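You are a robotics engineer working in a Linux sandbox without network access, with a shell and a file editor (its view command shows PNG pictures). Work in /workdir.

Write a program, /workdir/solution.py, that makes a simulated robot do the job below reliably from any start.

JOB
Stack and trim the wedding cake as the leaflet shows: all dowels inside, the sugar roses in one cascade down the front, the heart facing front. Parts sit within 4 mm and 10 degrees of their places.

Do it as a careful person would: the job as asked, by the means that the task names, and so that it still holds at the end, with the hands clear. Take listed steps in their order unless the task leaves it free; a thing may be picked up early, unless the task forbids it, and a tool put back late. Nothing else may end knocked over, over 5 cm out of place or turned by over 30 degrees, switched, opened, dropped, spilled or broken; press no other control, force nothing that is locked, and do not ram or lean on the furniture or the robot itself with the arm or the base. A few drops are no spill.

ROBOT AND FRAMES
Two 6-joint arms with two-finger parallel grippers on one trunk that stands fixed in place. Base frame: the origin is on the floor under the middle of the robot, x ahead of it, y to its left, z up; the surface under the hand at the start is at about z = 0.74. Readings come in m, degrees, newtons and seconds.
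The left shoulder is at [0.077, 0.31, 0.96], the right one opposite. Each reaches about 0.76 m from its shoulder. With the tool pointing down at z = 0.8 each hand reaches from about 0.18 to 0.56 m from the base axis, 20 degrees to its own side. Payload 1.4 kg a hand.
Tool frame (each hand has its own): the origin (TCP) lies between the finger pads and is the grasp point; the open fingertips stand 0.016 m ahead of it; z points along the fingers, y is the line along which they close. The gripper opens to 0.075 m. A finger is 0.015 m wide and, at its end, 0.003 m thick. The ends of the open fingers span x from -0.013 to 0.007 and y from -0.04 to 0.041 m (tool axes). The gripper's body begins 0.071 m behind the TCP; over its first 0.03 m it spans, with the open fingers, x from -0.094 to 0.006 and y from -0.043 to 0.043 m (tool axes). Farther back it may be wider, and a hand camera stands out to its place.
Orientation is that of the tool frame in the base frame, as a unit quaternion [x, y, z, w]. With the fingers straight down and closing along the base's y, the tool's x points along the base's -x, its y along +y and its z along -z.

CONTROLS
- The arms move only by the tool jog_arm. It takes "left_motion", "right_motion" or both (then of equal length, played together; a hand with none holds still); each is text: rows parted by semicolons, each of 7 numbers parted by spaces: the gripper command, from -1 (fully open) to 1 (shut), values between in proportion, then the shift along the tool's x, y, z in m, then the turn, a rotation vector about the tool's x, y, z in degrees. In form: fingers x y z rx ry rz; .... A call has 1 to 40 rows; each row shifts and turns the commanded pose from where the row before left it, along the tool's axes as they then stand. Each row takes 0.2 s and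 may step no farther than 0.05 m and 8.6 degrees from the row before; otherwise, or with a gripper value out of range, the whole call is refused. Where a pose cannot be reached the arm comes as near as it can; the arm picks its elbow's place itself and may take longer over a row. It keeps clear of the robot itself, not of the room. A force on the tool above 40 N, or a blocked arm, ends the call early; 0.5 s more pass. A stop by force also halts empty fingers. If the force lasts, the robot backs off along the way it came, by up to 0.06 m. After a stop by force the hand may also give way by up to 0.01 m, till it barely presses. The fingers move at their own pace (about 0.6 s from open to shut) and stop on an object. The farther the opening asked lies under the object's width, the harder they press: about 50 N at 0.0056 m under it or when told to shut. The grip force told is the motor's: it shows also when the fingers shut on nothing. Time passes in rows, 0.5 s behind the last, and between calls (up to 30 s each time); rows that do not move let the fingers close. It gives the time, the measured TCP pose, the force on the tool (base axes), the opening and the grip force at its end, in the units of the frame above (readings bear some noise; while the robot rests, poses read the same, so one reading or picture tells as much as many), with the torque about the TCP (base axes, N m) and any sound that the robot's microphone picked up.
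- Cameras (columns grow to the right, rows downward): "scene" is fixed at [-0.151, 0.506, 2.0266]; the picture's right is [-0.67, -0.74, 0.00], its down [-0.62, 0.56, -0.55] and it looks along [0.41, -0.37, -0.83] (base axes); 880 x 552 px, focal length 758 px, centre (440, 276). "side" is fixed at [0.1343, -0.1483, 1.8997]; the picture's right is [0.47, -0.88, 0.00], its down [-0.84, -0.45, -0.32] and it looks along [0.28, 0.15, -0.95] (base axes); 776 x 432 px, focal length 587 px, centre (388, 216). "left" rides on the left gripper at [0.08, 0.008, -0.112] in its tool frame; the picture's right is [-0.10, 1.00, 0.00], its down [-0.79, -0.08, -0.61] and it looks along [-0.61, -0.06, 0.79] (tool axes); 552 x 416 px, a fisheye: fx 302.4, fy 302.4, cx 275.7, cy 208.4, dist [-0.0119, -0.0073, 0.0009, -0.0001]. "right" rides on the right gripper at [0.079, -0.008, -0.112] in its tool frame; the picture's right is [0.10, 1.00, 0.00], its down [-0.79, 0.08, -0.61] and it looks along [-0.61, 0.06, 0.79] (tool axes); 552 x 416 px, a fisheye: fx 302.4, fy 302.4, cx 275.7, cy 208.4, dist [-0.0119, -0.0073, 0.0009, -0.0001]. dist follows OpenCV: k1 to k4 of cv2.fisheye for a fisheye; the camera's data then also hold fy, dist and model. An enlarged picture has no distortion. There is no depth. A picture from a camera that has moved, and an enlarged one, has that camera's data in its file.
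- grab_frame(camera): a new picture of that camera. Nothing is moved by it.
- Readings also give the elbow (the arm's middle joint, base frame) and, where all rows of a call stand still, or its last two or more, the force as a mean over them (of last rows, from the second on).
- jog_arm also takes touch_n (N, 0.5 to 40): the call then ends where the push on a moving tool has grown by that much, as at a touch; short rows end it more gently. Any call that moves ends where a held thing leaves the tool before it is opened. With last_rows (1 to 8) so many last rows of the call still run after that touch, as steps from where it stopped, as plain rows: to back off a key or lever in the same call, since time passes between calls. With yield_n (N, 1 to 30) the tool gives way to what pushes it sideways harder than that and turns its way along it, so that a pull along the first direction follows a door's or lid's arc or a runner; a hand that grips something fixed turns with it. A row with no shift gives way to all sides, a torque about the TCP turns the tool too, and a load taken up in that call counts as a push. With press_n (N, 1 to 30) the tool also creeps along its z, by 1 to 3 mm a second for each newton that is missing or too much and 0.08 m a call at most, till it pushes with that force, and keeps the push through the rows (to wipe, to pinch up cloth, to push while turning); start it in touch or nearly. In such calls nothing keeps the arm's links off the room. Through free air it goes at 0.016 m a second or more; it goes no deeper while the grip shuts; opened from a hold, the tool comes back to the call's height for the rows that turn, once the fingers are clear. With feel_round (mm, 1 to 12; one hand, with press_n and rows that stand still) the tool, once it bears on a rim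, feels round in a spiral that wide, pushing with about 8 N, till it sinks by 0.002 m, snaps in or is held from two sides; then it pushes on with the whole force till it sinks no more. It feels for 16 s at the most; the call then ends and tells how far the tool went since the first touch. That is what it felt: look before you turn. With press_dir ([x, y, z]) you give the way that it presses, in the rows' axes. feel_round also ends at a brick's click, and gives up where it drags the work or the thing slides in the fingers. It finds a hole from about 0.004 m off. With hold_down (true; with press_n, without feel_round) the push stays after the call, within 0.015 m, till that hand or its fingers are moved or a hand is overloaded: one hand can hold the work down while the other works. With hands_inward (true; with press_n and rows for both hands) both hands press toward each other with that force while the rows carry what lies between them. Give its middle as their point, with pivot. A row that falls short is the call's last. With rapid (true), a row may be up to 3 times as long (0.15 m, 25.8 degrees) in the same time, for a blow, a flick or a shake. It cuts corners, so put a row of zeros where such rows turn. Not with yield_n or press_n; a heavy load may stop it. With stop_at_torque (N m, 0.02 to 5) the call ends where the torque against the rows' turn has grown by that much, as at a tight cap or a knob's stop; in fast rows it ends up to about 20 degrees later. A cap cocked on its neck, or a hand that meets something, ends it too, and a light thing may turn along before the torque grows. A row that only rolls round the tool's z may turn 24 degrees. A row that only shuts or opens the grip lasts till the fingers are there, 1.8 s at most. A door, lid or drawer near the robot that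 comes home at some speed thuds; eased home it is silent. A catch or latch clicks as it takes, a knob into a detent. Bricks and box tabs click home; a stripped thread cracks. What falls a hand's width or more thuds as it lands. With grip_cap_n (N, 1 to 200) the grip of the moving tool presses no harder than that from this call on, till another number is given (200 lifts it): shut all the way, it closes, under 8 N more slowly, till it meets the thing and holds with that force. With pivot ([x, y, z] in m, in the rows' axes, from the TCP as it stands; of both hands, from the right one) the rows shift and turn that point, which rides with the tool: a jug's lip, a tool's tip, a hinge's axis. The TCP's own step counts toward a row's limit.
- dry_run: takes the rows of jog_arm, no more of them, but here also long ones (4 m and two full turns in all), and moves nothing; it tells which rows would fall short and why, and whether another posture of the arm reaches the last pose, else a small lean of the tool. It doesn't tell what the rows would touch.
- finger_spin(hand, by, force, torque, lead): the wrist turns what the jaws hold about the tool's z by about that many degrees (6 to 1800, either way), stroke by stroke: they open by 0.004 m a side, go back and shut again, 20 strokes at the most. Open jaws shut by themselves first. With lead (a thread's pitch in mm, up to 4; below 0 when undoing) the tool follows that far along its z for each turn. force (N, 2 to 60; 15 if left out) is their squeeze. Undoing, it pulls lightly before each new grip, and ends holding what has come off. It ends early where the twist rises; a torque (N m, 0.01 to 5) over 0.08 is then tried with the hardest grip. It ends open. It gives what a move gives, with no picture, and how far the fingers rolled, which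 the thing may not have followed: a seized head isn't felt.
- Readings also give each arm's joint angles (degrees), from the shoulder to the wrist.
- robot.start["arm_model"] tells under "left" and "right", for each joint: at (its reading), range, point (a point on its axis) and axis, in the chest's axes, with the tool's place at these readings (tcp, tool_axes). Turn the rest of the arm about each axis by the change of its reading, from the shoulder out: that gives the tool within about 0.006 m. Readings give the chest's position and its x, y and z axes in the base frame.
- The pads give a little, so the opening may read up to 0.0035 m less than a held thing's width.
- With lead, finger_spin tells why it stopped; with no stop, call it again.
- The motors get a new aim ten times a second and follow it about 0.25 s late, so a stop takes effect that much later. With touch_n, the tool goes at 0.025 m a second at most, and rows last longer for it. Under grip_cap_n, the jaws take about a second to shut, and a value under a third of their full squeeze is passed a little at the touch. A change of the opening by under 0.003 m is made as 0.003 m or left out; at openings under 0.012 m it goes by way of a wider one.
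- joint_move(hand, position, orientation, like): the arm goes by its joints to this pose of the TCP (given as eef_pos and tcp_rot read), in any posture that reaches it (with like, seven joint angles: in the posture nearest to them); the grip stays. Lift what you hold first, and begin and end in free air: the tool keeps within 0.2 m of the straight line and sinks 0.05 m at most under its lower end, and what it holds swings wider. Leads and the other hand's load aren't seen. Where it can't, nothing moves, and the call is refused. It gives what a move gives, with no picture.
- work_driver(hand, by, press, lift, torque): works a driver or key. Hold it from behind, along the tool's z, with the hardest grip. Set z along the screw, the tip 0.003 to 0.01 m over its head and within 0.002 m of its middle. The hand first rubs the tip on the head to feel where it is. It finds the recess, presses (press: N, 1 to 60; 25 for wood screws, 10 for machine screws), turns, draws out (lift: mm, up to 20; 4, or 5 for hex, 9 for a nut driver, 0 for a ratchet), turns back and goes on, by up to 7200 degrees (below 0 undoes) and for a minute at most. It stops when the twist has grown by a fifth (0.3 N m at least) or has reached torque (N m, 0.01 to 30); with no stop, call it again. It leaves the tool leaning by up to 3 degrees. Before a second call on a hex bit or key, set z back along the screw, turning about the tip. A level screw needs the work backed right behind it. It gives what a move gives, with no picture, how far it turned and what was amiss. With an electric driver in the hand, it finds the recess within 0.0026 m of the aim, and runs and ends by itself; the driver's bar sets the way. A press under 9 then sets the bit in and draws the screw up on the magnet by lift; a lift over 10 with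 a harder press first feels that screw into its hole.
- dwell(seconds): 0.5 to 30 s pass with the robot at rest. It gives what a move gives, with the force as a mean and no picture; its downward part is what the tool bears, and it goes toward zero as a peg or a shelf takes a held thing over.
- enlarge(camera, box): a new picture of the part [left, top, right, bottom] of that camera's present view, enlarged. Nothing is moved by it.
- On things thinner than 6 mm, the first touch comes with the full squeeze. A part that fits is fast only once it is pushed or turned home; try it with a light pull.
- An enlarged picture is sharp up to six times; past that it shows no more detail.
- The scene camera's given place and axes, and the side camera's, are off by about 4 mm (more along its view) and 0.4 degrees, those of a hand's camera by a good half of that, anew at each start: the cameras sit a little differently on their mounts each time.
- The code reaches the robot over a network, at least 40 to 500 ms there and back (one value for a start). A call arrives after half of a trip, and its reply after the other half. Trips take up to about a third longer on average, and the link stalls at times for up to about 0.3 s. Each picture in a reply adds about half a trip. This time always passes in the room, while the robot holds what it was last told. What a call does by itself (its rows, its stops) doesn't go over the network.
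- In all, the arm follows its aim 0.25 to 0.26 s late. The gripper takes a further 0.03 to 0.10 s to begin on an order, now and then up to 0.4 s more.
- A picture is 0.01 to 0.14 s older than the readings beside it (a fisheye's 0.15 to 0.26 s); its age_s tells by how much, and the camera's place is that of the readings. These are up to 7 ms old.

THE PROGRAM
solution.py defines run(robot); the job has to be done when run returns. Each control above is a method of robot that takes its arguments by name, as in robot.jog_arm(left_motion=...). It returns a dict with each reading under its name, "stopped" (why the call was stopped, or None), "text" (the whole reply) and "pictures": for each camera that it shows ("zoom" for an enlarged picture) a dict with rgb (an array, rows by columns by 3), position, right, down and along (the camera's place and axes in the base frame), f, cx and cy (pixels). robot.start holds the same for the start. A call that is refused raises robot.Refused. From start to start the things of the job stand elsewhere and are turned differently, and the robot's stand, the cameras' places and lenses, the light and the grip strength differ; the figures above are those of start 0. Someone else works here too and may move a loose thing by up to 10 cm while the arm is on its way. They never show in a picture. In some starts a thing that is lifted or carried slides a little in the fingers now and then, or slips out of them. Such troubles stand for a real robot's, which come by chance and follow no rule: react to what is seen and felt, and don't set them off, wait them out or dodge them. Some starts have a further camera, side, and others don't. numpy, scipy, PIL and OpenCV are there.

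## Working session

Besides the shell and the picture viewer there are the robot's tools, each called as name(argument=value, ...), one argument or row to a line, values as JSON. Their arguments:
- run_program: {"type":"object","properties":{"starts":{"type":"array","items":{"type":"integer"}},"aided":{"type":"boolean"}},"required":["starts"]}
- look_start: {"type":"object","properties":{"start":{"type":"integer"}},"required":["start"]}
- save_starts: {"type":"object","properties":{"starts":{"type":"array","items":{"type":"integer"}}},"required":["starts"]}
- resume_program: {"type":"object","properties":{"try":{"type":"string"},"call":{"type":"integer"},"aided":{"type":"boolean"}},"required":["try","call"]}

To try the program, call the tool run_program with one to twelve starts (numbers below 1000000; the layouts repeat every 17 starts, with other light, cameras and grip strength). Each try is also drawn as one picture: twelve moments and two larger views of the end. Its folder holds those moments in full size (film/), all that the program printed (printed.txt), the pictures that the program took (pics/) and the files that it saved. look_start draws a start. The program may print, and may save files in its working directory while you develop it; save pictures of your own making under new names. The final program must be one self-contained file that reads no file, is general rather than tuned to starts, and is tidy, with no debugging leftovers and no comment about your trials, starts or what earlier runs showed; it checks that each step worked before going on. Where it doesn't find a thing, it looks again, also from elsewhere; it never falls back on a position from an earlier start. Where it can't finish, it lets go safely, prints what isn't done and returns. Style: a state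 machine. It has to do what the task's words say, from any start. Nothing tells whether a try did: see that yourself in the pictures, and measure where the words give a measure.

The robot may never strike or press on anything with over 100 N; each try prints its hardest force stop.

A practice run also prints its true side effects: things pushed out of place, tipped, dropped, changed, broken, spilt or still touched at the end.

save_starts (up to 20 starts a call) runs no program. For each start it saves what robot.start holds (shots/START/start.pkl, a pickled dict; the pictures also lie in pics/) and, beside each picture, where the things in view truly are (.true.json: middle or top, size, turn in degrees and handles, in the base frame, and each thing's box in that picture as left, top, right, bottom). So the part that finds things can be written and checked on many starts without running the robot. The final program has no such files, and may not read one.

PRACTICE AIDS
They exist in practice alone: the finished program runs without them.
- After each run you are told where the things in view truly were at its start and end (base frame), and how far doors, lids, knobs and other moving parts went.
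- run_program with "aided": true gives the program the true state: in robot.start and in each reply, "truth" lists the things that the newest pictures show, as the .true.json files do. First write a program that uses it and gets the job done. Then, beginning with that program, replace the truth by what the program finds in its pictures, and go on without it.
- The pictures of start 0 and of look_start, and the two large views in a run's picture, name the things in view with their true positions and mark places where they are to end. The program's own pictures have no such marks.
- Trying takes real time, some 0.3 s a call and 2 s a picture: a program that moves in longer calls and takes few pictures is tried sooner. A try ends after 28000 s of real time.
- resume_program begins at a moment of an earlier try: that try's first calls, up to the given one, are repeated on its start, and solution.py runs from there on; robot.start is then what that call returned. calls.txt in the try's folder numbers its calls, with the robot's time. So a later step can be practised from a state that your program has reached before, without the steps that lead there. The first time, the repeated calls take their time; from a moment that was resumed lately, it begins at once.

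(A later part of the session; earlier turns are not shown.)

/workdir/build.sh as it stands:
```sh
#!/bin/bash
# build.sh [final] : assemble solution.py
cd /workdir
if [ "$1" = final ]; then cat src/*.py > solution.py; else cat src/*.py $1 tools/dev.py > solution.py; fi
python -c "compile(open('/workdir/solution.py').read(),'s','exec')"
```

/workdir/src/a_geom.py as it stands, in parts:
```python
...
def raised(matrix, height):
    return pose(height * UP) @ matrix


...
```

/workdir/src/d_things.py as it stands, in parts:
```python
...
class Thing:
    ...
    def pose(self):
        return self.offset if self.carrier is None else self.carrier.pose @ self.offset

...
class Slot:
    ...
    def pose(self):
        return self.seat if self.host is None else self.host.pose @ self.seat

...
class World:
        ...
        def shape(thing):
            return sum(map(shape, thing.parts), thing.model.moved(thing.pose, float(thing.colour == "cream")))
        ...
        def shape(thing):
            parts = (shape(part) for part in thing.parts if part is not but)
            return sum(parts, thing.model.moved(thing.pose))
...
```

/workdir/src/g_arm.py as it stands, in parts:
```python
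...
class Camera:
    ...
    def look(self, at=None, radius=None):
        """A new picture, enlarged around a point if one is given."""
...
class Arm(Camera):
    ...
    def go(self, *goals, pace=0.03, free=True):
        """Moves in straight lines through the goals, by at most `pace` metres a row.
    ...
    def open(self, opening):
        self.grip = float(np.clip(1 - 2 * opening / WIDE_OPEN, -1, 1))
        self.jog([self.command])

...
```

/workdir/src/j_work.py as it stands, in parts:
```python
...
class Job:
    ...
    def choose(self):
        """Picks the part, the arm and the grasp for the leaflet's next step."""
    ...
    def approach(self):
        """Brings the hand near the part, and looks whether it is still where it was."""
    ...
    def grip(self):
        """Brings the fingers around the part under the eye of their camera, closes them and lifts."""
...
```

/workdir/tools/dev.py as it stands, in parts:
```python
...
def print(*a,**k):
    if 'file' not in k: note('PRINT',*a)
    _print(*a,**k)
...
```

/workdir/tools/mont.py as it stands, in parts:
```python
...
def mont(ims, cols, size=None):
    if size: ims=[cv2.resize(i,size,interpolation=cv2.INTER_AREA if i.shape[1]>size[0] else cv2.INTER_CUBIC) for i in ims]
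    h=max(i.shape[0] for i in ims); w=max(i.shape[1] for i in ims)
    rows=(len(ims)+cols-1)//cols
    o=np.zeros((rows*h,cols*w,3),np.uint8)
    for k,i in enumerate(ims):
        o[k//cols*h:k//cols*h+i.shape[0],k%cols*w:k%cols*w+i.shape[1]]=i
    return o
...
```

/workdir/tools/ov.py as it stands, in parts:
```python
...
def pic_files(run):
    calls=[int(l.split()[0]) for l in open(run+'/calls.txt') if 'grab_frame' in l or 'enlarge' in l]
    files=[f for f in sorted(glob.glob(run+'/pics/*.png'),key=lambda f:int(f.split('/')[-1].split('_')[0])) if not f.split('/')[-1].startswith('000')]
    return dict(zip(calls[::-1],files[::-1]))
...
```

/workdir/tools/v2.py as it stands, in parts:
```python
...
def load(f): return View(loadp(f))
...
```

View /workdir/runs/050_start1023/film.png

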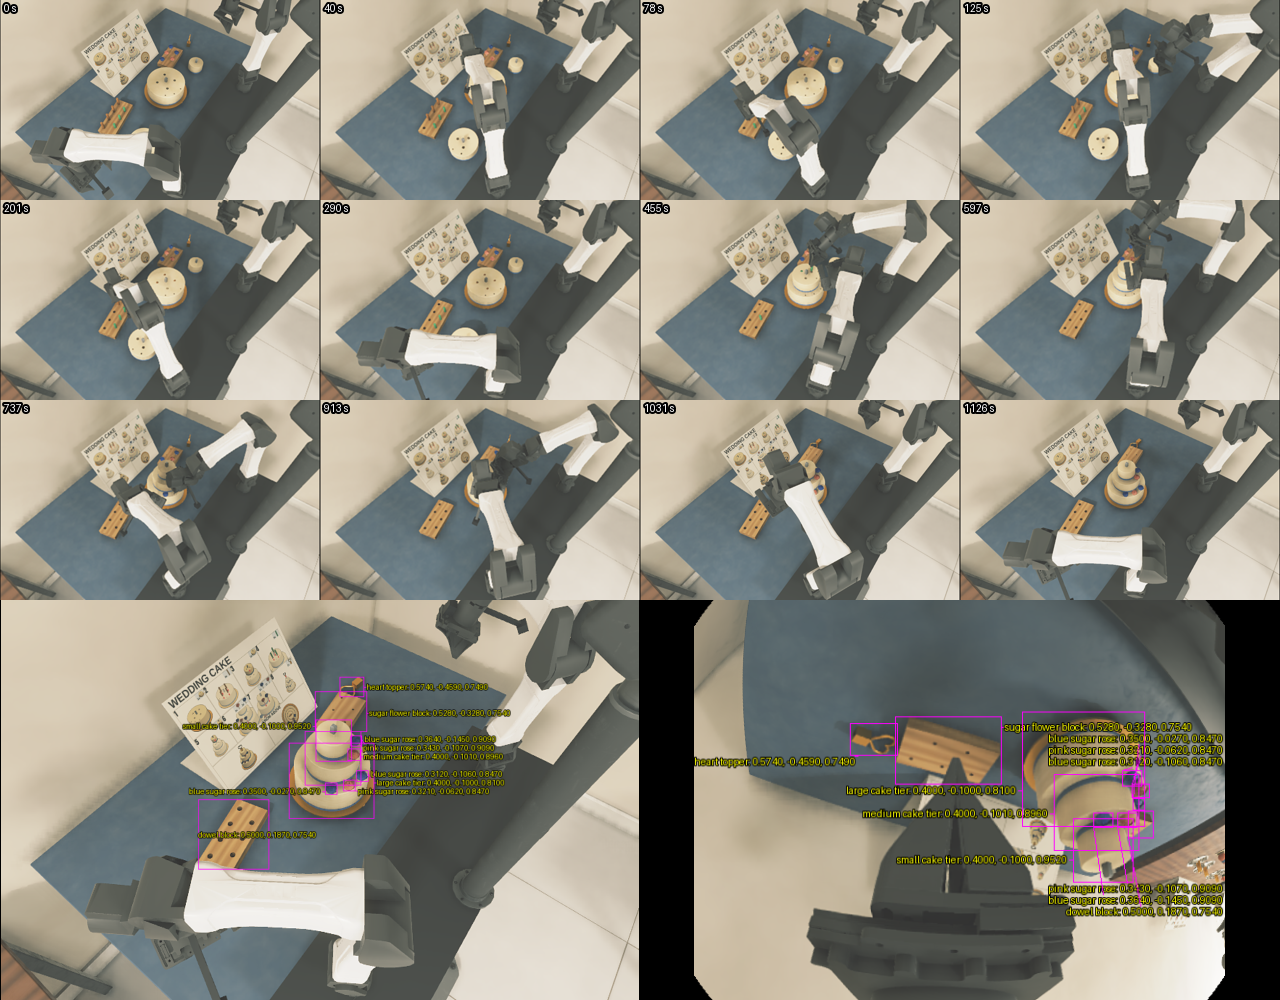

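```bash
cd /workdir && grep -E "^(693|694|695|696) " runs/050_start1023/texts.txt | cut -c1-900; sed -n '694,697p' runs/050_start1023/calls.txt | cut -c1-700; cat tools/sl.py
```

```text
693 jog_arm None time: 990.4 // left_eef_pos: [0.2634, 0.4314, 1.049] // left_tcp_rot: [0.177, 0.973, -0.034, 0.141] // left_force: [-2.1, -0.8, -2.3] // left_mean force: [-1.39, -1.78, -1.96] // left_torque: [0.02, -0.07, 0.0] // left_grip_width: 0.075 // left_finger_force: 0.0 // left_joint angles: [-34.4, -7.1, 0.0, 94.3, 83.7, 75.9, -53.9] // left_elbow: [0.0501, 0.293, 1.2219] // right_eef_pos: [0.5041, -0.4943, 0.7713] // right_tcp_rot: [0.501, 0.756, -0.248, 0.34] // right_force: [-2.7, -0.1, 0.9] // right_mean force: [-2.2, 0.22, 1.36] // right_torque: [0.02, 0.03, 0.0] // right_grip_width: 0.0218 // right_finger_force: 15.7 // right_joint angles: [-13.8, 43.9, 0.0, 104.2, -1.7, 129.1, 40.9] // right_elbow: [0.2571, -0.349, 1.1499] // right joints allow a turn about the tool's z of: [70.0, -160.0] // chest position: [-0.0, 0.0, 0.9599] // chest axes: [[1.0, 0.0, 0.0], [0.0, 1.0, 
694 jog_arm None time: 992.5 // left_eef_pos: [0.2634, 0.4315, 1.049] // left_tcp_rot: [0.177, 0.973, -0.034, 0.141] // left_force: [-1.8, -0.3, -1.8] // left_mean force: [-1.39, -1.73, -1.54] // left_torque: [0.01, -0.07, 0.04] // left_grip_width: 0.075 // left_finger_force: 0.1 // left_joint angles: [-34.4, -7.1, 0.0, 94.3, 83.7, 75.9, -53.9] // left_elbow: [0.0501, 0.293, 1.2219] // right_eef_pos: [0.5023, -0.4934, 0.7971] // right_tcp_rot: [0.5, 0.76, -0.25, 0.333] // right_force: [0.3, -1.0, -3.7] // right_mean force: [1.18, -1.0, -3.53] // right_torque: [0.0, -0.03, 0.0] // right_grip_width: 0.0218 // right_finger_force: 15.4 // right_joint angles: [-13.8, 40.1, 0.0, 103.2, 4.1, 129.1, 41.1] // right_elbow: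 [0.2439, -0.3453, 1.1619] // right joints allow a turn about the tool's z of: [70.0, -160.0] // chest position: [-0.0, 0.0, 0.9599] // chest axes: [[1.0, 0.0, 0.0], [0.0, 1.0, 0
695 jog_arm 'stopped in row 7 (right hand): the held thing left the tool; the commanded pose is now the measured one' time: 995.9 // left_eef_pos: [0.2638, 0.4311, 1.0492] // left_tcp_rot: [0.178, 0.973, -0.034, 0.142] // left_force: [-0.2, 1.0, -0.7] // left_torque: [-0.02, -0.01, 0.01] // left_grip_width: 0.075 // left_finger_force: 0.0 // left_joint angles: [-34.3, -7.1, 0.0, 94.3, 83.7, 75.8, -53.9] // left_elbow: [0.0501, 0.293, 1.2219] // right_eef_pos: [0.5021, -0.4941, 0.957] // right_tcp_rot: [0.501, 0.76, -0.251, 0.33] // right_force: [1.1, 0.8, 0.0] // right_torque: [0.01, 0.01, -0.01] // right_grip_width: 0.0 // right_finger_force: 7.4 // right_joint angles: [-13.9, 26.1, 0.0, 85.7, 36.0, 129.1, 41.1] // right_elbow: [0.1919, -0.3329, 1.197] // right joints allow a turn about the tool's z of: [70.0, -160.0] // chest position: [-0.0, 0.0, 0.9599] // chest axes: [[1.0, 0.0, 0.0
696 jog_arm None time: 1001.7 // left_eef_pos: [0.2637, 0.4312, 1.0492] // left_tcp_rot: [0.178, 0.973, -0.034, 0.142] // left_force: [0.1, 0.1, 0.4] // left_mean force: [0.13, -0.29, 0.23] // left_torque: [0.01, 0.0, -0.01] // left_grip_width: 0.075 // left_finger_force: 0.0 // left_joint angles: [-34.3, -7.1, 0.0, 94.2, 83.7, 75.8, -53.9] // left_elbow: [0.0501, 0.293, 1.2219] // right_eef_pos: [0.269, -0.4406, 1.042] // right_tcp_rot: [-0.23, 0.962, 0.016, 0.144] // right_force: [2.3, -0.4, 1.5] // right_mean force: [2.52, -1.16, 1.8] // right_torque: [0.04, -0.09, -0.04] // right_grip_width: 0.0 // right_finger_force: 6.9 // right_joint angles: [-34.3, -7.0, 0.0, 95.9, 81.2, 76.6, -60.0] // right_elbow: [0.05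, -0.293, 1.2221] // right joints allow a turn about the tool's z of: [190.0, -50.0] // chest position: [-0.0, 0.0, 0.9599] // chest axes: [[1.0, 0.0, 0.0], [0.0, 1.0, 0.0], [0.0
694 992.5 s jog_arm
695 995.9 s jog_arm
696 1001.7 s jog_arm
697 1001.9 s grab_frame
import glob,re,sys
H={'long':68,'short':50,'medium':20,'small':20,'blue':45,'pink':45,'heart':29}
for f in sorted(sum((glob.glob('/workdir/runs/%s/log.txt'%a) for a in sys.argv[1:]),[])):
    out=[]; cur=[]; k=None
    def flush():
        if cur:
            z=[c[0]-H[k] for c in cur[:9]]; l=[c[1]-L for c in cur[:9]]
            out.append('%s%+.0f%+.0f'%(k[0]+k[1]*(k[0]=='s'),z[0],z[-1])+('/%+.0f°'%max(l,key=abs) if max(map(abs,l))>5 else ''))
    for l in open(f):
        if '] plan ' in l: flush(); cur=[]; k=l.split('] plan ')[1].split()[0]; L=float(re.search(r'\[ *\S+ +(\S+) *\] -?\d+$',l.strip()).group(1))
        m=re.search(r'see_together q.*off \[(.*?)\] lean (\S+)',l)
        if m: cur.append((float(m.group(1).split()[2]),float(m.group(2))))
    flush(); print(f.split('/')[-2][-12:].replace('start',''),' '.join(out))
```

```bash
cd /workdir && for f in runs/0[2-5]*/log.txt; do grep -H -A1 "held thing left" $f | tr '\n' ' ' | sed 's/runs\///g; s/\/log.txt//g; s/(. *hand)//; s/the commanded pose is now the measured one//g; s/  */ /g' | cut -c1-260; [ -n "$(grep 'held thing left' $f)" ] && echo && grep "slipped" $f | head -3; done
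```

```text
027_start102:[223 265] STOP stopped in row 3 (left hand): the held thing left the tool; 027_start102-[223 265] go left 1 [ 450.4 -103.9 977.9] [-42.1 36.9] err [ 6.5 -6.2 9. ] 3.1 w 0.3 

[223   265] PRINT In step 'align': the medium tier has slipped out of the fingers.
027_start103:[153 155] STOP stopped in row 12 (left hand): the held thing left the tool; 027_start103-[153 155] SOUND ['heard: thud'] 

[153   155] PRINT In step 'carry': the medium tier has slipped out of the fingers.
027_start104:[155 175] STOP stopped in row 1 (right hand): the held thing left the tool; 027_start104-[156 179] go left 1 [329.4 19.7 973.8] [-50. 45.] err [-1.7 0.3 1.3] 0.1 w 74.9 

[158   181] PRINT In step 'recover': the medium tier has slipped out of the fingers.
027_start105:[376 558] STOP stopped in row 6 (right hand): the held thing left the tool; 027_start105-[376 558] SOUND ['heard: thud'] 

[376   558] PRINT In step 'recover': the small tier has slipped out of the fingers.
027_start106:[700 714] STOP stopped in row 6 (right hand): the held thing left the tool; 027_start106-[700 714] go right 6 [ 452.9 -108.9 1041.7] [44.6 31.8] err [ 32.1 -410.6 -35.2] 70.4 w 0.0 

[700   714] PRINT In step 'carry': the small tier has slipped out of the fingers.
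030_start104:[ 48 53] STOP stopped in row 6 (right hand): the held thing left the tool; 030_start104-[ 48 53] go right 2 [363.2 108.4 974.2] [52.2 30.2] err [ 6.3 8.6 -5.3] 4.7 w 0.0 

[ 48    53] R the medium tier has slipped out of the fingers
037_start110:[426 599] STOP stopped in row 1 (right hand): the held thing left the tool; 037_start110-[426 599] close right w 9.7 0.9 

037_start113:[222 309] STOP stopped in row 6 (right hand): the held thing left the tool; 037_start113-[222 309] go right 6 [ 418.6 -129.1 984.4] [45. 31.7] err [-114.5 253.2 1.4] 58.4 w 0.0 

[222   309] PRINT In step 'carry': the medium tier has slipped out of the fingers.
040_start104:[ 77 100] STOP stopped in row 1 (right hand): the held thing left the tool; 040_start104-[ 99 127] R small tier 200 14.4: 15.4/6.4 14.9/2.8 | 200 14.0: 15.1/12.5 13.9/4.9 | 200 13.7: 13.4/0.1 13.4/0.0 | 200 13.4: 13.4/0.1 13.4/0.1 | 12 14.4: 14.4/

040_start117:[ 33 32] STOP stopped in row 1 (left hand): the held thing left the tool; 040_start117-[ 61 65] R medium tier 200 14.4: 11.6/55.9 14.4/0.0 | 200 14.0: 14.4/0.1 14.4/0.1 | 200 13.7: 13.6/0.1 13.6/0.0 | 200 13.4: 13.6/0.1 13.6/0.0 | 12 14.4: 14.4/0.

041_start104:[ 39 50] STOP stopped in row 12 (right hand): the held thing left the tool; 041_start104-[ 39 50] go right 6 [ 425. -102.8 986.2] [45.3 32. ] err [-18. 82.6 48.5] 4.6 w 0.0 

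[ 39    50] PRINT In step 'carry': the medium tier has slipped out of the fingers.
041_start117:[ 93 104] STOP stopped in row 10 (left hand): the held thing left the tool; 041_start117-[ 93 104] SOUND ['heard: thud, thud'] 

[ 93   104] PRINT In step 'carry': the small tier has slipped out of the fingers.
043_start113:[127 189] STOP stopped in row 7 (right hand): the held thing left the tool; 043_start113-[127 189] go right 1 [ 318.1 -382.6 843.8] [-47.8 31.8] err [ 4.4 -0.6 4. ] 1.2 w 0.0 F [ 0.3 -0.1 -0.3] 

[127   189] PRINT In step 'grip': the small tier has slipped out of the fingers.
043_start115:[121 179] STOP stopped in row 11 (right hand): the held thing left the tool; 043_start115-[121 179] SOUND ['heard: thud'] 

[121   179] PRINT In step 'carry': the small tier has slipped out of the fingers.
044_start544:[254 312] STOP stopped in row 6 (left hand): the held thing left the tool; 044_start544-[254 312] go left 6 [330.4 138.6 840.2] [-74.5 27.8] err [56.2 60.4 41.8] 109.9 w 0.0 

[254   312] PRINT In step 'set_down': the medium tier has slipped out of the fingers.
045_start216:[212 346] STOP stopped in row 7 (right hand): the held thing left the tool; 045_start216-[212 346] go right 1 [323.1 141.7 850.5] [107.2 32.4] err [ 8.2 10.9 22.1] 3.5 w 0.0 F [-0.3 0.1 -0.5] 

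[212   346] PRINT In step 'grip': the medium tier has slipped out of the fingers.
050_start1023:[695 996] STOP stopped in row 7 (right hand): the held thing left the tool; 050_start1023-[695 996] go right 6 [ 404.5 -103. 1045.9] [90.1 48.3] err [ 98.8 -392. -91.3] 158.5 w 0.0 

[695   996] PRINT In step 'carry': the heart has slipped out of the fingers.
050_start1027:[384 630] STOP stopped in row 7 (right hand): the held thing left the tool; 050_start1027-[384 630] go right 6 [ 382.6 43. 1041.9] [44.9 40. ] err [ 8.6 -248.4 -93.4] 11.0 w 0.0 

[384   630] PRINT In step 'carry': the small tier has slipped out of the fingers.
050_start1031:[197 312] STOP stopped in row 39 (left hand): the held thing left the tool; 050_start1031-[197 312] go left 6 [330. 140. 840.] [-75. 24.1] err [12.7 5.6 41. ] 18.5 w 0.0 

[197   312] PRINT In step 'set_down': the medium tier has slipped out of the fingers.
```

```bash
cd /workdir && sed -i "s/see_together q/together q/" tools/sl.py; python tools/sl.py '044*' '045*' '050*' | cut -c1-230
```

```text
044_205 l-2-2 l-0-0 l-1-1 l-0-0 m+1+3 sh-2-2 sh+2+2 sh-0-0 sm-1-1 b-1-1 p+2+2 b+1+1 p-1-1 b-1-2 h-1-1
044_206 l-2-2 l-2-2 l-0-0 l-1-1 m-2-1 sh-2-1 sh+1+2 sh-0-0 sm-1-1 b+1+0 p-1-2 b-2-2 p+1+1 b-1-2 h-1-1
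044_207 l-0+3 l-2-1 l-1-1 l-1-1 m+3+4 sh-1-1 sh-3-2 sh-0-0 sm-2-2 b-1-0 p-1-1 b-1-1 p+2+2 b+4+4 h+3+3
044_208 l+0+1 l-1-1 l-1-1 l-2-2 m-1-1 sh-0+0 sh+3+4 sh+0+1 sm-1-1 b+0-0 p-0-0 b-0-0 p-2-2 b-1-2 h-4-4
044_209 l+0+1 l+1+1 l+1+1 l-1-1 m-1-0 sh+0+0 sh-1-1 sh-0-0 sm-1-1 b-1-2 p-2-2 b-1-2 p-2-2 b-1-1 h-1-1
044_218 l+0+0 l-1-1 l-1-1 l-2-2 m+0+1 sh-0+1 sh+1+2 sh-1-1 sm-1-1 b-1-2 p+0-0 b-0-0 p-2-2 b-2-2 h-0-0
044_219 l+1+1 l-1-1 l-3-3 l-2-2 m+0+0 sh+1+2 sh-1-1 sh-1-1 sm-1-0 b-0-1 p-3-3 b-1-1 p-0-0 b-1-1 h+5+4
044_220 l-2-2 l-2-2 l+1+1 l+2+2 m-0+0 sh-2-1 sh-2-2 sh-0+0 sm-1-1 b-0-1 b-2-2 p-1-1 b+1+0 p-1-1 b-0-0 h+0+0
044_544 l-1-0 l-4-2 l-1-1 l-2-2 m+1+2 sh+1+1 sh-4-3 sh-2-1 sm-0-0 b+1+1 p-0-0 b-2-2 p-1-1 b+0+0 h-0-0
045_210 l-1-1 l-0+0 l-2-2 l-2-2 m-2-2 sh-2-2 sh-1-0 sh-2-2 sm-2-2 b-0-1 p-2-2 b-1-1 p-1-1 b-1-2 h-1-1
045_211 l-2-2 l-1-1 l-1-2 l+2+2 m+2+3 sh-2-2 sh-1-1 sh-2-2 sm-1-1 b-0-1 p-0-1 b-1-2 p-2-2 b-1-1 h-1-1
045_212 l+2+2 l-2-2 l-1-0 l-1-1 m-0+0 sh+1+2 sh-1-1 sh-2-2 sm+0+0 b-1-1 p-1-1 b-0-0 p-1-1 b-1-1 h-1-1
045_213 l-1-1 l-1-1 l+1+0 l-2-2 m+2+3 sh-0+0 sh-2-1 sh-2-1 sm-1-1 b+1+1 p-1-1 b-2-2 p-1-1 b+0+0 h-2-2
045_214 l+0+0 l-1-0 l-2-2 l-2-2 m+1+2 sh-1-0 sh-4-3 sh-0+0 sm+1+1 b+2+2 p-2-2 b-2-2 p+0+0 b-2-2 h+0+1
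045_215 l-1-0 l-2-2 l-2-2 l-1-1 m-0+0 sh-0+0 sh+1+1 sh-3-3 sm-2-2 b-2-2 p-0-0 b-0-1 p-0-0 b-1-1 h+2+2
045_216 l-1-0 l-0-0 l+2+2 l-2-2 m-1-0 sh+0+1 sh-0+0 sh+0+1 sm-2-2 b-1-1 p-2-2 b-1-1 p-0-0 b-2-2 h-1-1
045_217 l+1+4 l+1+1 l+1+0 l-1-1 m+2+3 sh-2-1 sh-2-2 sh-0-1 sm+0+0 b+0+0 p-0-0 b-1-1 p-1-1 b-0-1 h-3-2
045_225 l-1-1 l-1-0 l-1-1 l-0+0 m+3+4 sh-1-0 sh+1+2 sh+1+1 sm-3-4 b-2-2 p-2-2 b-2-2 p-1-1 b-2-2 h-2-1
045_235 l-1-1 l-1-1 l-4-4 l-1-1 m+0+2 sh+0+1 sh+0+1 sh+0+1 sm-2-2 b-1-1 p-1-1 b+0+0 p+1+1 b+0-0 h-1-1
50_1021 l-1-0 l-2-1 l-1-2 l-2-2 m-0+1 sh-2-2 sh-1-0 sh-1-1 sm-2-2 b-0-0 p+2+2 b-0-1 p-1-1 b-2-2 h+1+1
50_1022 l-2-1 l+0+1 l+1+1 l-0-0 m-1+1 sh-1+0 sh-1-1 sh-1-1 sm+0+1 b-0-0 p-1-1 b-1-1 p-1-1 b-3-2 h-2-2
50_1023 l-0-0 l-1-1 l-0+4 l-1-1 m-0+0 sh-1+0 sh-2+0 sh-1-1 sm+0+0 b-1-1 p-2-2 b-2-2 p-2-2 b-1-1
50_1024 l-2-2 l-2-2 l+0+0 l-2-2 m+1+1 sh+0+1 sh-1+1 sh-1-1 sm-1-1 b-0-1 p-1-2 b-1-1 p-0-0 b+0+0 h+4+4
50_1025 l-2-2 l-2-2 l-2-2 l-4-4 m+1+3 sh-1-1 sh-2-2 sh+0+0 sm-0-0 b+1+1 p-2-2 b-1-2 p-1-1 b+0-0 h-2-2
50_1026 l-1-1 l-3-2 l+2+2 l-2-2 m+1+2 sh-1-0 sh-1-1 sh-2-2 sm-1-0 b-1-1 p+0-0 b-1-1 p+0+0 b-2-2 h-0-0
50_1027 l-2-2 l-1-1 l-2-2 l+1+1 m-1+2 sh-1-1 sh-1-1 sh-1-1 sm-1-1 b-6-6 p-1-1 b-1-1 p-1-1 b-2-2 h+0+0
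50_1028 l+0+0 l-1+4 l+0+0 l+3+3 m-0+2 sh-1-1 sh-2-1 sh-2-2 sm-1-1 b-1-1 p+2+2 b-2-2 p-2-2 b-2-3 h-5-5
50_1029 l-1-1 l-1+1 l-2-3 l-4-4 m-0+0 sh-1-0 sh-2-1 sh-2-1 sm-2-2 b+0+0 p-2-2 b-2-2 p-0-1 b-1-1 h-4-4
50_1030 l-2-2 l-1-1 l-2-2 l-1+2 m+9+11 sh-2-2 sh-2-2 sh-1-1 sm-2-2 b-3-3 p+0+0 b-2-2 p+0+1 b-1-1 h-2-1
50_1031 l-3-2 l-0-0 l-1-0 l+1+1 m-1-1 sh-1-1 sh-1-1 sh-2-1 sm-1-0 b-1-1 p-1-1 b-2-2 p-2-2 b-3-3 h-0-0
50_1032 l-2-1 l-2-2 l+0+1 l-2-1 m-1+1 sh+1+2 sh-2-1 sh-2-1 sm-2-2 b-1-1 p-1-1 b-1-1 p-1-1 b-1-1 h-0-0
```

```bash
cd /workdir && python tools/sm.py '050*' | cut -c1-200 | grep -E "^#|<|\*|e[2-9]|n[0-9][0-9]" | head -60; cat tools/sm.py | head -40
```

```text
# 050_start1021
166 met L [-0.3 -0. -1.4] t1.0 y1.2 n7 e2 q95/91/40/69 seek1 h0.82@0.4
566 heF* R  n0 e0 q99/99/99/99 
582 heT R [-0.2 -0.5 -7.5] t0.1 y-0.0 n6 e1 q83/83/73/72 h0.79@-0.4 <622 The cake is finished.>
# 050_start1022
222 shd L [-0.5 -0.4 -4.5] t0.9 y-0.1 n15 e2 q93/91/73/53 seek2 h0.62@0.9
325 shd L [0.3 0.6 -6.3] t2.1 y0.0 n11 e2 q87/91/67/88 h0.62@0.9
618 heT R [-0.2 0.4 -7.6] t0.6 y0.3 n6 e1 q71/80/71/82 h0.75@0.1 <660 The cake is finished.>
# 050_start1023
196 met* L  n0 e0 q99/99/99/99 
456 pir R [0.2 2.1 -6.2] t0.7 y0.4 n19 e3 q75/77/17/68 <481 In step 'align': the pink rose is not seen over the cake.> <506 In step 'align': the pink rose is not seen over the cake.> <522 In step 'ali
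683 heT R  n0 e0 q99/99/99/99 <695 stopped in row 7 (right hand): the held thing left the tool; the comma> <695 In step 'carry': the heart has slipped out of the fingers.> <773 In step 'choose': no ar
# 050_start1024
10 lod L [-0.7 0.6 -14.7] t0.4 y0.1 n12 e2 q95/92/84/91 h0.62@0.8
585 heT R [-0.4 -0.6 -9. ] t0.4 y0.8 n5 e1 q78/87/74/82 seek1 h0.78@0.0 <622 The cake is finished.>
# 050_start1025
120 lod L [0.1 0.7 -9.1] t0.7 y-2.0 n18 e2 q95/97/86/96 h0.62@0.9
243 shd L [-0.5 0.2 -8.7] t0.6 y1.5 n14 e2 q89/95/56/72 h0.17@15.1
517 blr R [-0.2 -0.7 -7.3] t1.1 y-0.4 n9 e2 q89/88/77/85 h0.52@-0.3
636 heT R [0.2 -0.6 -4.4] t0.3 y-0.3 n4 e1 q87/83/89/80 h0.77@-0.0 <670 The cake is finished.>
# 050_start1026
10 lod L [0.4 -0.7 -9.1] t0.5 y-0.7 n13 e1 q95/92/84/93 h0.62@0.9
70 lod L [-0.8 0.4 -8.1] t0.1 y-1.0 n10 e1 q95/97/87/89 h0.35@2.9
606 heT R [0.1 -0.4 -8.2] t1.0 y0.9 n4 e1 q83/81/77/80 h0.78@-0.0 <641 The cake is finished.>
# 050_start1027
165 met* L  n0 e0 q99/99/99/99 
366 smt R  n0 e0 q99/99/99/99 <384 stopped in row 7 (right hand): the held thing left the tool; the comma> <384 In step 'carry': the small tier has slipped out of the fingers.>
543 blr R [-0.2 -0.9 -7. ] t0.7 y-0.8 n10 e1 q90/87/68/73 h0.44@0.3
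661 heT R [-0. -0.3 -7.2] t1.0 y-1.1 n5 e1 q84/89/86/77 h0.78@0.0 <700 The cake is finished.>
# 050_start1028
593 heT R [0.2 0.4 -7.5] t1.2 y-0.4 n4 e1 q87/86/81/83 h0.75@0.0 <627 The cake is finished.>
# 050_start1029
54 lod L [-0.1 -0.1 -8.2] t0.8 y1.4 n12 e1 q98/96/86/86 h0.26@2.9
189 met* L  n0 e0 q99/99/99/99 
567 blr R [-0.4 -0. -7.5] t0.6 y-1.2 n9 e2 q66/68/77/73 h0.47@0.3
615 heT R [0.3 -0.5 -7. ] t1.4 y1.1 n6 e1 q86/92/70/92 h0.84@-0.1 <655 The cake is finished.>
# 050_start1030
176 met L [-0.5 -0.2 -1.6] t2.0 y-0.9 n10 e2 q92/91/78/82 seek1 h0.96@0.1
361 smt R [-0.1 -0. -1.9] t1.0 y0.3 n13 e2 q83/92/83/92 h0.96@-0.5
545 pir R [-0.6 -0.5 -6.6] t1.4 y0.4 n11 e1 q78/88/73/67 seek1 h0.39@-0.3
640 heT R [-0.3 0.1 -6.1] t0.5 y0.5 n4 e1 q70/86/81/74 h0.77@-0.1 <674 The cake is finished.>
# 050_start1031
180 met* L  n0 e0 q99/99/99/99 <197 stopped in row 39 (left hand): the held thing left the tool; the comma> <197 In step 'set_down': the medium tier has slipped out of the fingers.>
346 smt R [0.4 -0.4 -1.6] t0.5 y0.7 n9 e2 q79/92/86/89 h0.93@-0.0
587 heT R [-0.5 0.4 -7.8] t0.5 y-0.1 n5 e1 q86/90/65/84 h0.83@0.2 <632 The cake is finished.>
# 050_start1032
157 met* L  n0 e0 q99/99/99/99 
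574 heT R [0.2 -0.2 -9.8] t1.2 y-0.3 n4 e1 q74/82/69/79 h0.78@-0.0 <608 The cake is finished.>
"""sm.py run : one line per part"""
import sys,re,glob
for run in sorted(sum((glob.glob('/workdir/runs/'+a) for a in sys.argv[1:]),[])):
    print('#',run.split('/')[-1]); cur=None; out=[]
    def flush():
        if cur: print('%s %s %s n%d e%d q%s %s'%(cur['n'],cur['plan'],cur['last'],cur['miss'],cur['enter'],'/'.join(map(str,cur['q'])),' '.join(cur['x'])))
    for l in open(run+'/log.txt'):
        m=re.match(r'\[ *(\d+) +(\d+)\] *(.*)',l)
        if not m: continue
        n,t,s=m.groups()
        if s.startswith('plan '):
            flush(); w=s.split(); cur=dict(n=n,plan=w[0 +1][:2]+w[2][:1]+('' if 'True' in s else '*')+' '+('L' if ' left' in s else 'R'),miss=0,enter=0,q=[99]*4,x=[],last='')
        if cur is None:
            if 'PRINT' in s: print(s)
            continue
        if s.startswith('miss '): cur['miss']+=1; cur['last']=re.sub(r' +',' ',s[5:]).replace('[ ','[').replace('tilt ','t').replace('yaw ','y')
        if s=='===== enter': cur['enter']+=1
        if s.startswith('see_together q'):
            q=list(map(int,re.search(r'\[([^\]]*)\]',s).group(1).split())); cur['q']=[min(a,b) for a,b in zip(cur['q'],q)]
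        if s.startswith('SEEK'): cur['seek']=cur.get('seek',0)+1; cur['x']=[x for x in cur['x'] if not x.startswith('seek')]+['seek%d'%cur['seek']]
        if s.startswith('heights'): cur['x'].append('h'+'@'.join(re.search(r'best (\S+) at (\S+)',s).groups()))
        if s.startswith(('PRINT','SOUND','STOP')): cur['x'].append('<%s %s>'%(n,s[5:75].strip()))
    flush()
```

```bash
cd /workdir && ls x; cat x/e10.py; cat > x/e11.py <<'EOF'
def experiment(job,R):
    job.choose(); job.approach(); job.grip()
    arm=job.arm
    for k in range(8):
        r=arm.go(raised(arm.pose,0.02),pace=0.02)
        arm.look(); job.watch.fixed[0].look(arm.pose[:3,3],0.12)
        print(k,r,arm.pose[:3,3]*1000,arm.opening)
        if r: break
EOF
./build.sh x/e11.py; echo /workdir/runs/050_start1023/ck/683.pkl > resume.txt; ls runs/050_start1023/ck | sort -n | tail -12 | tr '\n' ' '
```

```text
body.py
e1.py
e10.py
e2.py
e3.py
e4.py
e5.py
e6.py
e7.py
e8.py
e9.py
def experiment(job,R):
    W=job.world; W.heart.holds=W.heart.holds[1:]
    if abs(wrap(yaw_of(W.small.offset)))>10: W.small.put(pose(W.small.rise*UP),W.medium)
    job.run(job.choose)
673.pkl 675.pkl 676.pkl 678.pkl 679.pkl 681.pkl 683.pkl 684.pkl 685.pkl 694.pkl 695.pkl 773.pkl 
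```

resume_program(
  try="050_start1023",
  call=683,
)

```text
start 1023: the program ran to its end; ended at 1001 s after 20 calls; force stops 0; side effects: none; picture: runs/051_start1023/film.png
truly, at the start (base frame, m): long dowel middle [0.512, 0.267, 0.786], turned -76.0 degrees; long dowel middle [0.524, 0.219, 0.786], turned -76.0 degrees; long dowel middle [0.535, 0.17, 0.786], turned -76.0 degrees; long dowel middle [0.547, 0.122, 0.786], turned -76.0 degrees; medium cake tier middle [0.3, 0.215, 0.786], turned 161.0 degrees; short dowel middle [0.469, 0.231, 0.777], turned -76.0 degrees; short dowel middle [0.481, 0.183, 0.777], turned -76.0 degrees; short dowel middle [0.493, 0.134, 0.777], turned -76.0 degrees; small cake tier middle [0.364, -0.358, 0.78], turned 102.0 degrees; blue sugar rose middle [0.545, -0.265, 0.775], turned -81.0 degrees; pink sugar rose middle [0.555, -0.324, 0.775], turned -81.0 degrees; blue sugar rose middle [0.565, -0.383, 0.775], turned -81.0 degrees; pink sugar rose middle [0.497, -0.303, 0.775], turned -81.0 degrees; blue sugar rose middle [0.507, -0.362, 0.775], turned -81.0 degrees; heart topper middle [0.504, -0.502, 0.78], turned -68.0 degrees; sugar flower block middle [0.528, -0.328, 0.754], turned -81.0 degrees
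truly, at the end (base frame, m): long dowel middle [0.432, -0.132, 0.812], turned -133.0 degrees; long dowel middle [0.433, -0.067, 0.812], turned -103.0 degrees; long dowel middle [0.367, -0.133, 0.812], turned -111.0 degrees; long dowel middle [0.368, -0.068, 0.812], turned -105.0 degrees; medium cake tier middle [0.4, -0.101, 0.896], turned -89.0 degrees; short dowel middle [0.429, -0.1, 0.883], turned -105.0 degrees; short dowel middle [0.385, -0.075, 0.883], turned -117.0 degrees; short dowel middle [0.385, -0.125, 0.883], turned -43.0 degrees; small cake tier middle [0.4, -0.1, 0.952], turned 180.0 degrees; blue sugar rose middle [0.312, -0.106, 0.847], turned -90.0 degrees; pink sugar rose middle [0.321, -0.062, 0.847], turned -98.0 degrees; blue sugar rose middle [0.35, -0.027, 0.847], turned -110.0 degrees; pink sugar rose middle [0.343, -0.107, 0.909], turned -69.0 degrees; blue sugar rose middle [0.364, -0.145, 0.909], turned -20.0 degrees; heart topper middle [0.485, -0.513, 0.78], turned -38.0 degrees; sugar flower block middle [0.528, -0.328, 0.754], turned -81.0 degrees
0 None [ 496.  -493.3  806.7] 0.0218
1 None [ 494.6 -493.   824.5] 0.0218
2 stopped in row 7 (right hand): the held thing left the tool; the commanded pose is now the measured one [ 496.8 -492.7  847. ] 0.0
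```

```bash
cd /workdir && ls runs/051_start1023/pics | grep png | tail -8; python - <<'EOF'
import sys,glob,cv2
sys.path.insert(0,'tools'); from mont import mont
fs=sorted(glob.glob('runs/051_start1023/pics/*.png'))[-6:]
ims=[]
for f in fs:
    im=cv2.imread(f); k=420/im.shape[0]*0.75; im=cv2.resize(im,None,fx=k,fy=k); ims.append(im)
cv2.imwrite('my/m1.png',mont([ims[i] for i in (0,2,4,1,3,5)],3))
EOF
```

```text
747_right.png
749_right.png
753_right.png
754_zoom.png
756_right.png
757_zoom.png
759_right.png
760_zoom.png
```

View /workdir/my/m1.png

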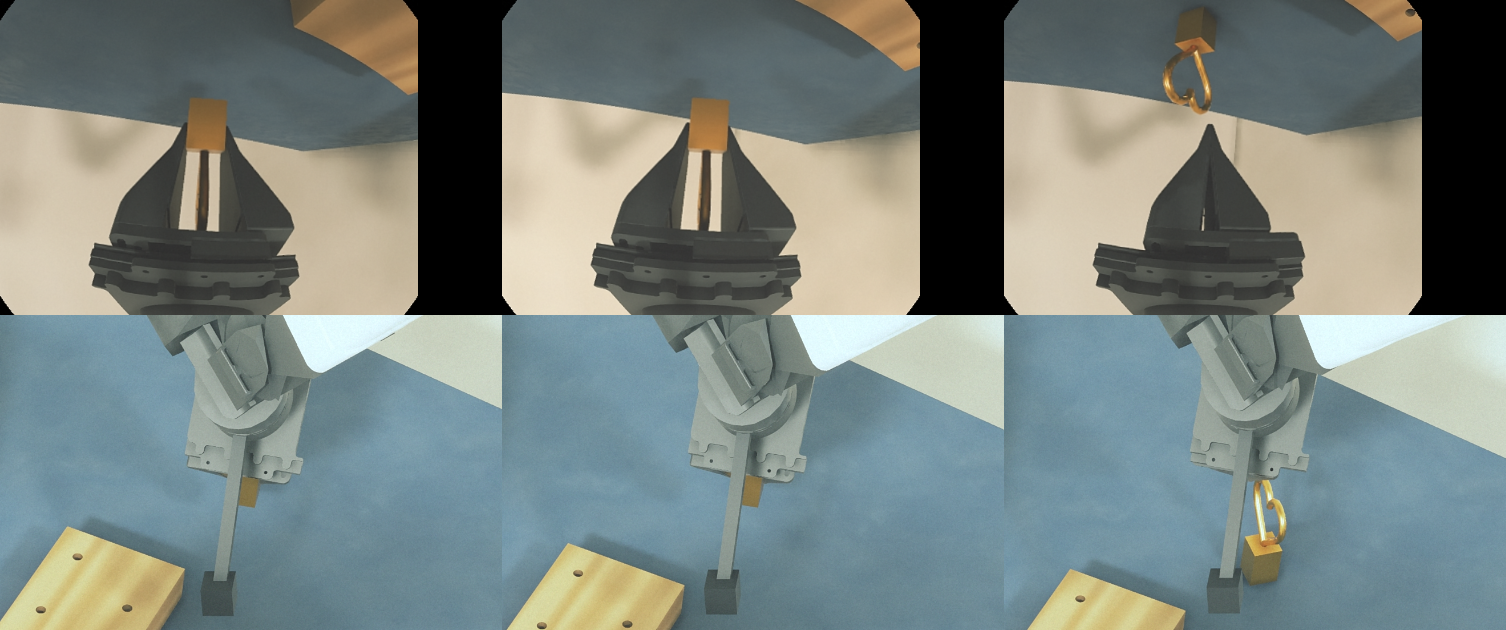

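```bash
cd /workdir && python tools/ovm.py 3 500 '050_start1023:480,481,521,556,557,608'
```

```text
(no output)
```

View /workdir/my/m1.png

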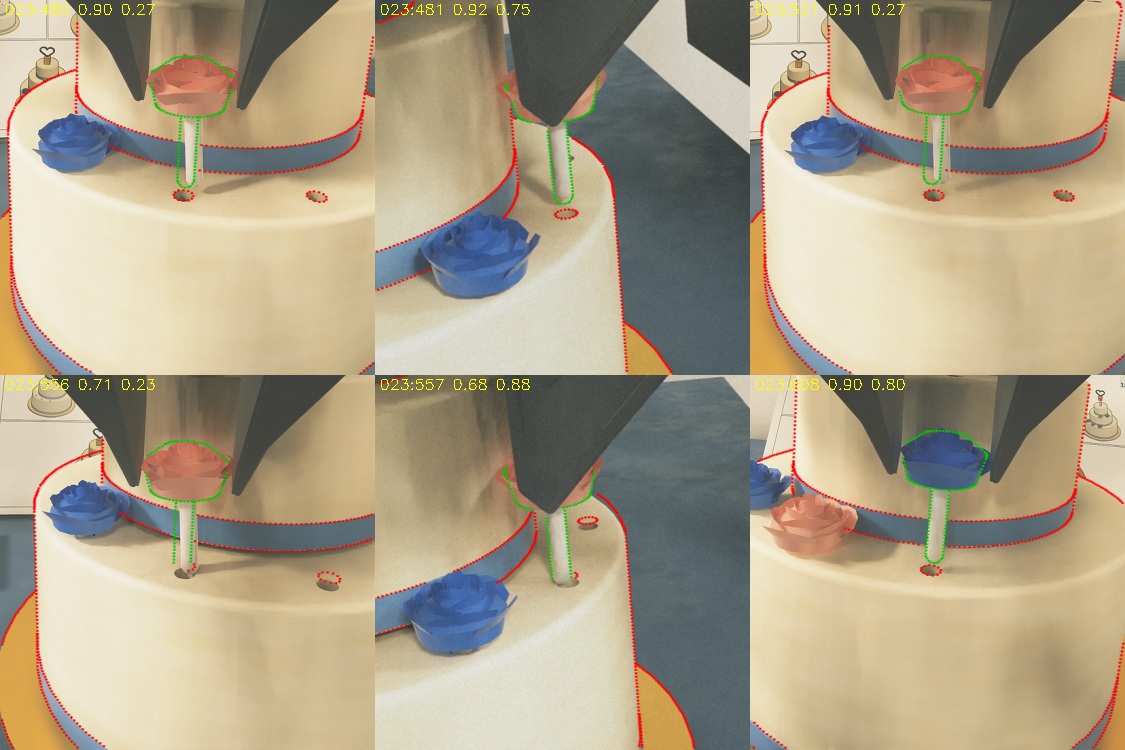

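```bash
cd /workdir && cat tools/rp.py; cat tools/ed.py; cat tools/ov.py | head -30; du -sh runs
```

```text
"""offline replay: job state at a checkpoint, arm readings and pictures of later calls"""
import os,sys,glob,json,re,pickle,types,cv2,numpy as np
os.makedirs('/tmp/rp',exist_ok=True); os.chdir('/tmp/rp'); sys.path.insert(0,'/workdir/tools')
exec(''.join(open(f).read() for f in sorted(glob.glob('/workdir/src/*.py')))+open('/workdir/tools/dev.py').read())
from ov import pic_files; from mont import mont
_LOG=sys.stdout if os.environ.get('V') else _LOG; print=_print
_ST['robot0']=types.SimpleNamespace(start=pickle.load(open(glob.glob('/workdir/shots/*/start.pkl')[0],'rb')))
def reply_of(run,n):
    last=None
    for l in open(run+'/texts.txt'):
        k=int(l.split()[0])
        if k>n: break
        if 'eef_pos' in l: last=l
    return {k:json.loads(v) for k,v in re.findall(r'(\w+_(?:eef_pos|tcp_rot|grip_width)): (\[[^\]]*\]|[\d.]+)',last)}
def picture(run,n):
    f=pic_files(run)[n]; d=json.load(open(f[:-4]+'.json')); d['rgb']=cv2.imread(f)[:,:,::-1]; return d
class Fake:
    def __init__(s,run,ns): s.run,s.ns=run,list(ns); s.Refused=KeyError
    def grab_frame(s,camera): n=s.ns.pop(0); _ST['n']=n; return {'pictures':{camera:picture(s.run,n)}}
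    def enlarge(s,camera,box): n=s.ns.pop(0); _ST['n']=n; return {'pictures':{'zoom':picture(s.run,n)}}
def at(run,n,pics=None):
    """the job as it was just before picture n (from the last snapshot or checkpoint before it)"""
    run=glob.glob('/workdir/runs/'+run)[0]; k=max(int(os.path.basename(f)[:-4]) for f in glob.glob(run+'/ck/*.pkl') if int(os.path.basename(f)[:-4])<n)
    _ST['robot']=Fake(run,pics or range(n,n+9)); name,job=restore(run+'/ck/%d.pkl'%k); r=reply_of(run,n)
    if k<n-1:
        for a in job.arms: a.take(r)
    return job
def draw(view,models,size=None):
    im=view.colours[:,:,::-1].clip(0,255).astype(np.uint8).copy(); k=(size or im.shape[1])/im.shape[1]; im=cv2.resize(im,None,fx=k,fy=k,interpolation=cv2.INTER_CUBIC)
    for m,c in zip(models,[(0,0,255),(0,200,0),(255,0,255)]):
        u=view.project(m.edges(view.eye,6*length(view.eye-m.solids[0].middle)/view.f/k)[0])
        for p in u[view.shows(u)]: cv2.circle(im,tuple(np.round(((p+.5)*k-.5)*16).astype(int)),9,c,-1,cv2.LINE_AA,4)
    return im[::-1,::-1].copy()
def sub(path, old, new, count=1):
    path='/workdir/'+path; s=open(path).read(); assert old in s, (path, old[:70]); open(path,'w').write(s.replace(old,new,count))
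def between(path, a, b, new):
    path='/workdir/'+path; s=open(path).read(); i=s.index(a); j=s.index(b,i) if b else len(s); open(path,'w').write(s[:i]+new+s[j:])
"""ov.py run cols size n1 n2 a-b ... : pictures (by call number) with the fitted edges drawn"""
import sys,pickle,glob,cv2,numpy as np
sys.path.insert(0,'/workdir/tools'); from mont import mont
def pic_files(run):
    calls=[int(l.split()[0]) for l in open(run+'/calls.txt') if 'grab_frame' in l or 'enlarge' in l]
    files=[f for f in sorted(glob.glob(run+'/pics/*.png'),key=lambda f:int(f.split('/')[-1].split('_')[0])) if not f.split('/')[-1].startswith('000')]
    return dict(zip(calls[::-1],files[::-1]))
if __name__=='__main__':
    run=glob.glob('/workdir/runs/'+sys.argv[1])[0]; F=pickle.load(open(run+'/fits.pkl','rb')); ims=[]; S=int(sys.argv[3]); P=pic_files(run); ns=[]
    for a in sys.argv[4:]: ns+=range(int(a.split('-')[0]),int(a.split('-')[-1])+1)
    for n in ns:
        if n not in P: continue
        im=cv2.imread(P[n]); k=S/max(im.shape[1],im.shape[0]*4/3); im=cv2.resize(im,None,fx=k,fy=k,interpolation=cv2.INTER_AREA if k<1 else cv2.INTER_CUBIC); L=F.get(n,[])
        if any(l[2:]>(1,) for l in L): L=[l for l in L if l[2]>1][-2:]
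        if len(L)>3: L=[max(L,key=lambda x:x[0])]
        L=[l[:2] for l in L]
        for (q,u),c in zip(L,[(0,0,255),(0,200,0),(255,0,255)]):
            for p in u.astype(float): cv2.circle(im,tuple(np.round(((p+.5)*k-.5)*16).astype(int)),9,c,-1,cv2.LINE_AA,4)
        cv2.putText(im,'%d '%n+' '.join('%.2f'%q for q,_ in L),(4,14),0,0.5,(0,255,255),1); ims.append(im)
    cv2.imwrite('/workdir/my/m1.png',mont(ims[:16],int(sys.argv[2])))
13G	runs
```

```bash
cd /workdir && df -h . | tail -1; cat > tools/lowq.py <<'EOF'
import glob,re,sys,collections,numpy as np
def cases(pats):
    for f in sorted(sum((glob.glob('/workdir/runs/%s/log.txt'%a) for a in pats),[])):
        k=None; st=None; rough=False
        for l in open(f):
            if '] plan ' in l: k=l.split('] plan ')[1].split()[:2]
            if '=====' in l: st=l.split()[-1]
            m=re.match(r'\[ *(\d+).*see_together (?:q \[([^\]]*)\]|TROUBLE.*\[([^\]]*)\])',l)
            if m:
                q=np.array((m.group(2) or m.group(3)).split(),float)*(0.01 if m.group(2) else 0.1)
                yield f.split('/')[-2],int(m.group(1)),k[0],st,q
if __name__=='__main__':
    D=collections.defaultdict(list)
    for run,n,k,st,q in cases(sys.argv[1:]):
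        D[k].append(q)
    for k,v in D.items():
        v=np.array(v); print(k,len(v),[np.percentile(v[:,i],[0,2,10,50]).round(2).tolist() for i in range(4)])
    last=None
    for run,n,k,st,q in cases(sys.argv[1:]):
        if q[2]<0.5 and k in('pink','blue','long','short'): print(run[-4:],n,k[0],st[0],int(q[2]*100),end=' | ')
EOF
python tools/lowq.py '044*' '045*' '050*'
```

```text
/dev/vda        252G   15G   67G  18% /
long 788 [[0.87, 0.92, 0.94, 0.96], [0.77, 0.89, 0.93, 0.97], [0.65, 0.8, 0.86, 0.93], [0.69, 0.77, 0.86, 0.95]]
medium 180 [[0.82, 0.87, 0.9, 0.93], [0.89, 0.9, 0.91, 0.93], [0.36, 0.43, 0.68, 0.92], [0.6, 0.65, 0.75, 0.89]]
short 601 [[0.83, 0.88, 0.91, 0.95], [0.83, 0.88, 0.91, 0.95], [0.45, 0.52, 0.6, 0.72], [0.5, 0.58, 0.71, 0.9]]
small 179 [[0.54, 0.69, 0.79, 0.87], [0.89, 0.9, 0.92, 0.94], [0.6, 0.71, 0.84, 0.89], [0.71, 0.77, 0.84, 0.93]]
blue 533 [[0.54, 0.66, 0.77, 0.87], [0.55, 0.69, 0.79, 0.91], [0.12, 0.56, 0.68, 0.78], [0.42, 0.6, 0.75, 0.86]]
pink 364 [[0.63, 0.71, 0.78, 0.87], [0.62, 0.7, 0.81, 0.91], [0.17, 0.3, 0.62, 0.77], [0.56, 0.62, 0.72, 0.85]]
heart 143 [[0.7, 0.74, 0.81, 0.87], [0.74, 0.77, 0.81, 0.9], [0.65, 0.71, 0.76, 0.84], [0.72, 0.76, 0.79, 0.83]]
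t205 418 b c 48 | t220 283 s a 49 | t220 587 p c 20 | t220 590 p c 31 | t210 243 s e 47 | t214 228 s c 46 | t214 297 s a 45 | t214 378 b c 27 | t225 344 s a 48 | 1023 475 p c 34 | 1023 478 p c 34 | 1023 481 p a 27 | 1023 491 p c 31 | 1023 494 p c 34 | 1023 497 p a 34 | 1023 500 p e 35 | 1023 503 p e 36 | 1023 506 p a 28 | 1023 516 p c 34 | 1023 519 p c 17 | 1023 522 p a 27 | 1023 532 p c 41 | 1023 535 p c 28 | 1023 538 p a 30 | 1023 548 p c 32 | 1023 551 p c 33 | 1023 554 p a 30 | 1023 557 p e 23 | 1023 567 p c 38 | 1023 570 p c 39 | 1023 573 p a 47 | 1023 576 p a 42 | 1023 579 p e 33 | 1027 474 b c 12 | 1027 477 b c 20 | 1027 480 b a 36 | 1027 483 b e 35 | 1031 538 p c 44 | 
```

```bash
cd /workdir && python - <<'EOF'
import sys,glob,cv2,pickle,numpy as np
sys.path.insert(0,'tools'); from mont import mont; from ov import pic_files
ims=[]
for r,n in (('050_start1023',480),('050_start1023',556),('050_start1027',479),('044_start220',589),('045_start214',377),('050_start1031',537)):
    run='runs/'+r; P=pic_files(run); F=pickle.load(open(run+'/fits.pkl','rb')); im=cv2.imread(P[n]); L=[l for l in F[n] if l[2]>1][:2]; u=L[1][1].astype(float)
    c=(u.min(0)+u.max(0))/2; h=(u.max(0)-u.min(0)).max()*0.65; k=250/h
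    M=np.array([[k,0,250-k*c[0]],[0,k,250-k*c[1]]]); im=cv2.warpAffine(im,M,(500,500),flags=cv2.INTER_CUBIC)
    for p in u[::2]: cv2.circle(im,tuple(np.round((M@[*p,1])*16).astype(int)),14,(0,200,0),-1,cv2.LINE_AA,4)
    ims.append(im[::-1,::-1].copy())
cv2.imwrite('my/m1.png',mont(ims,3))
EOF
```

```text
(no output)
```

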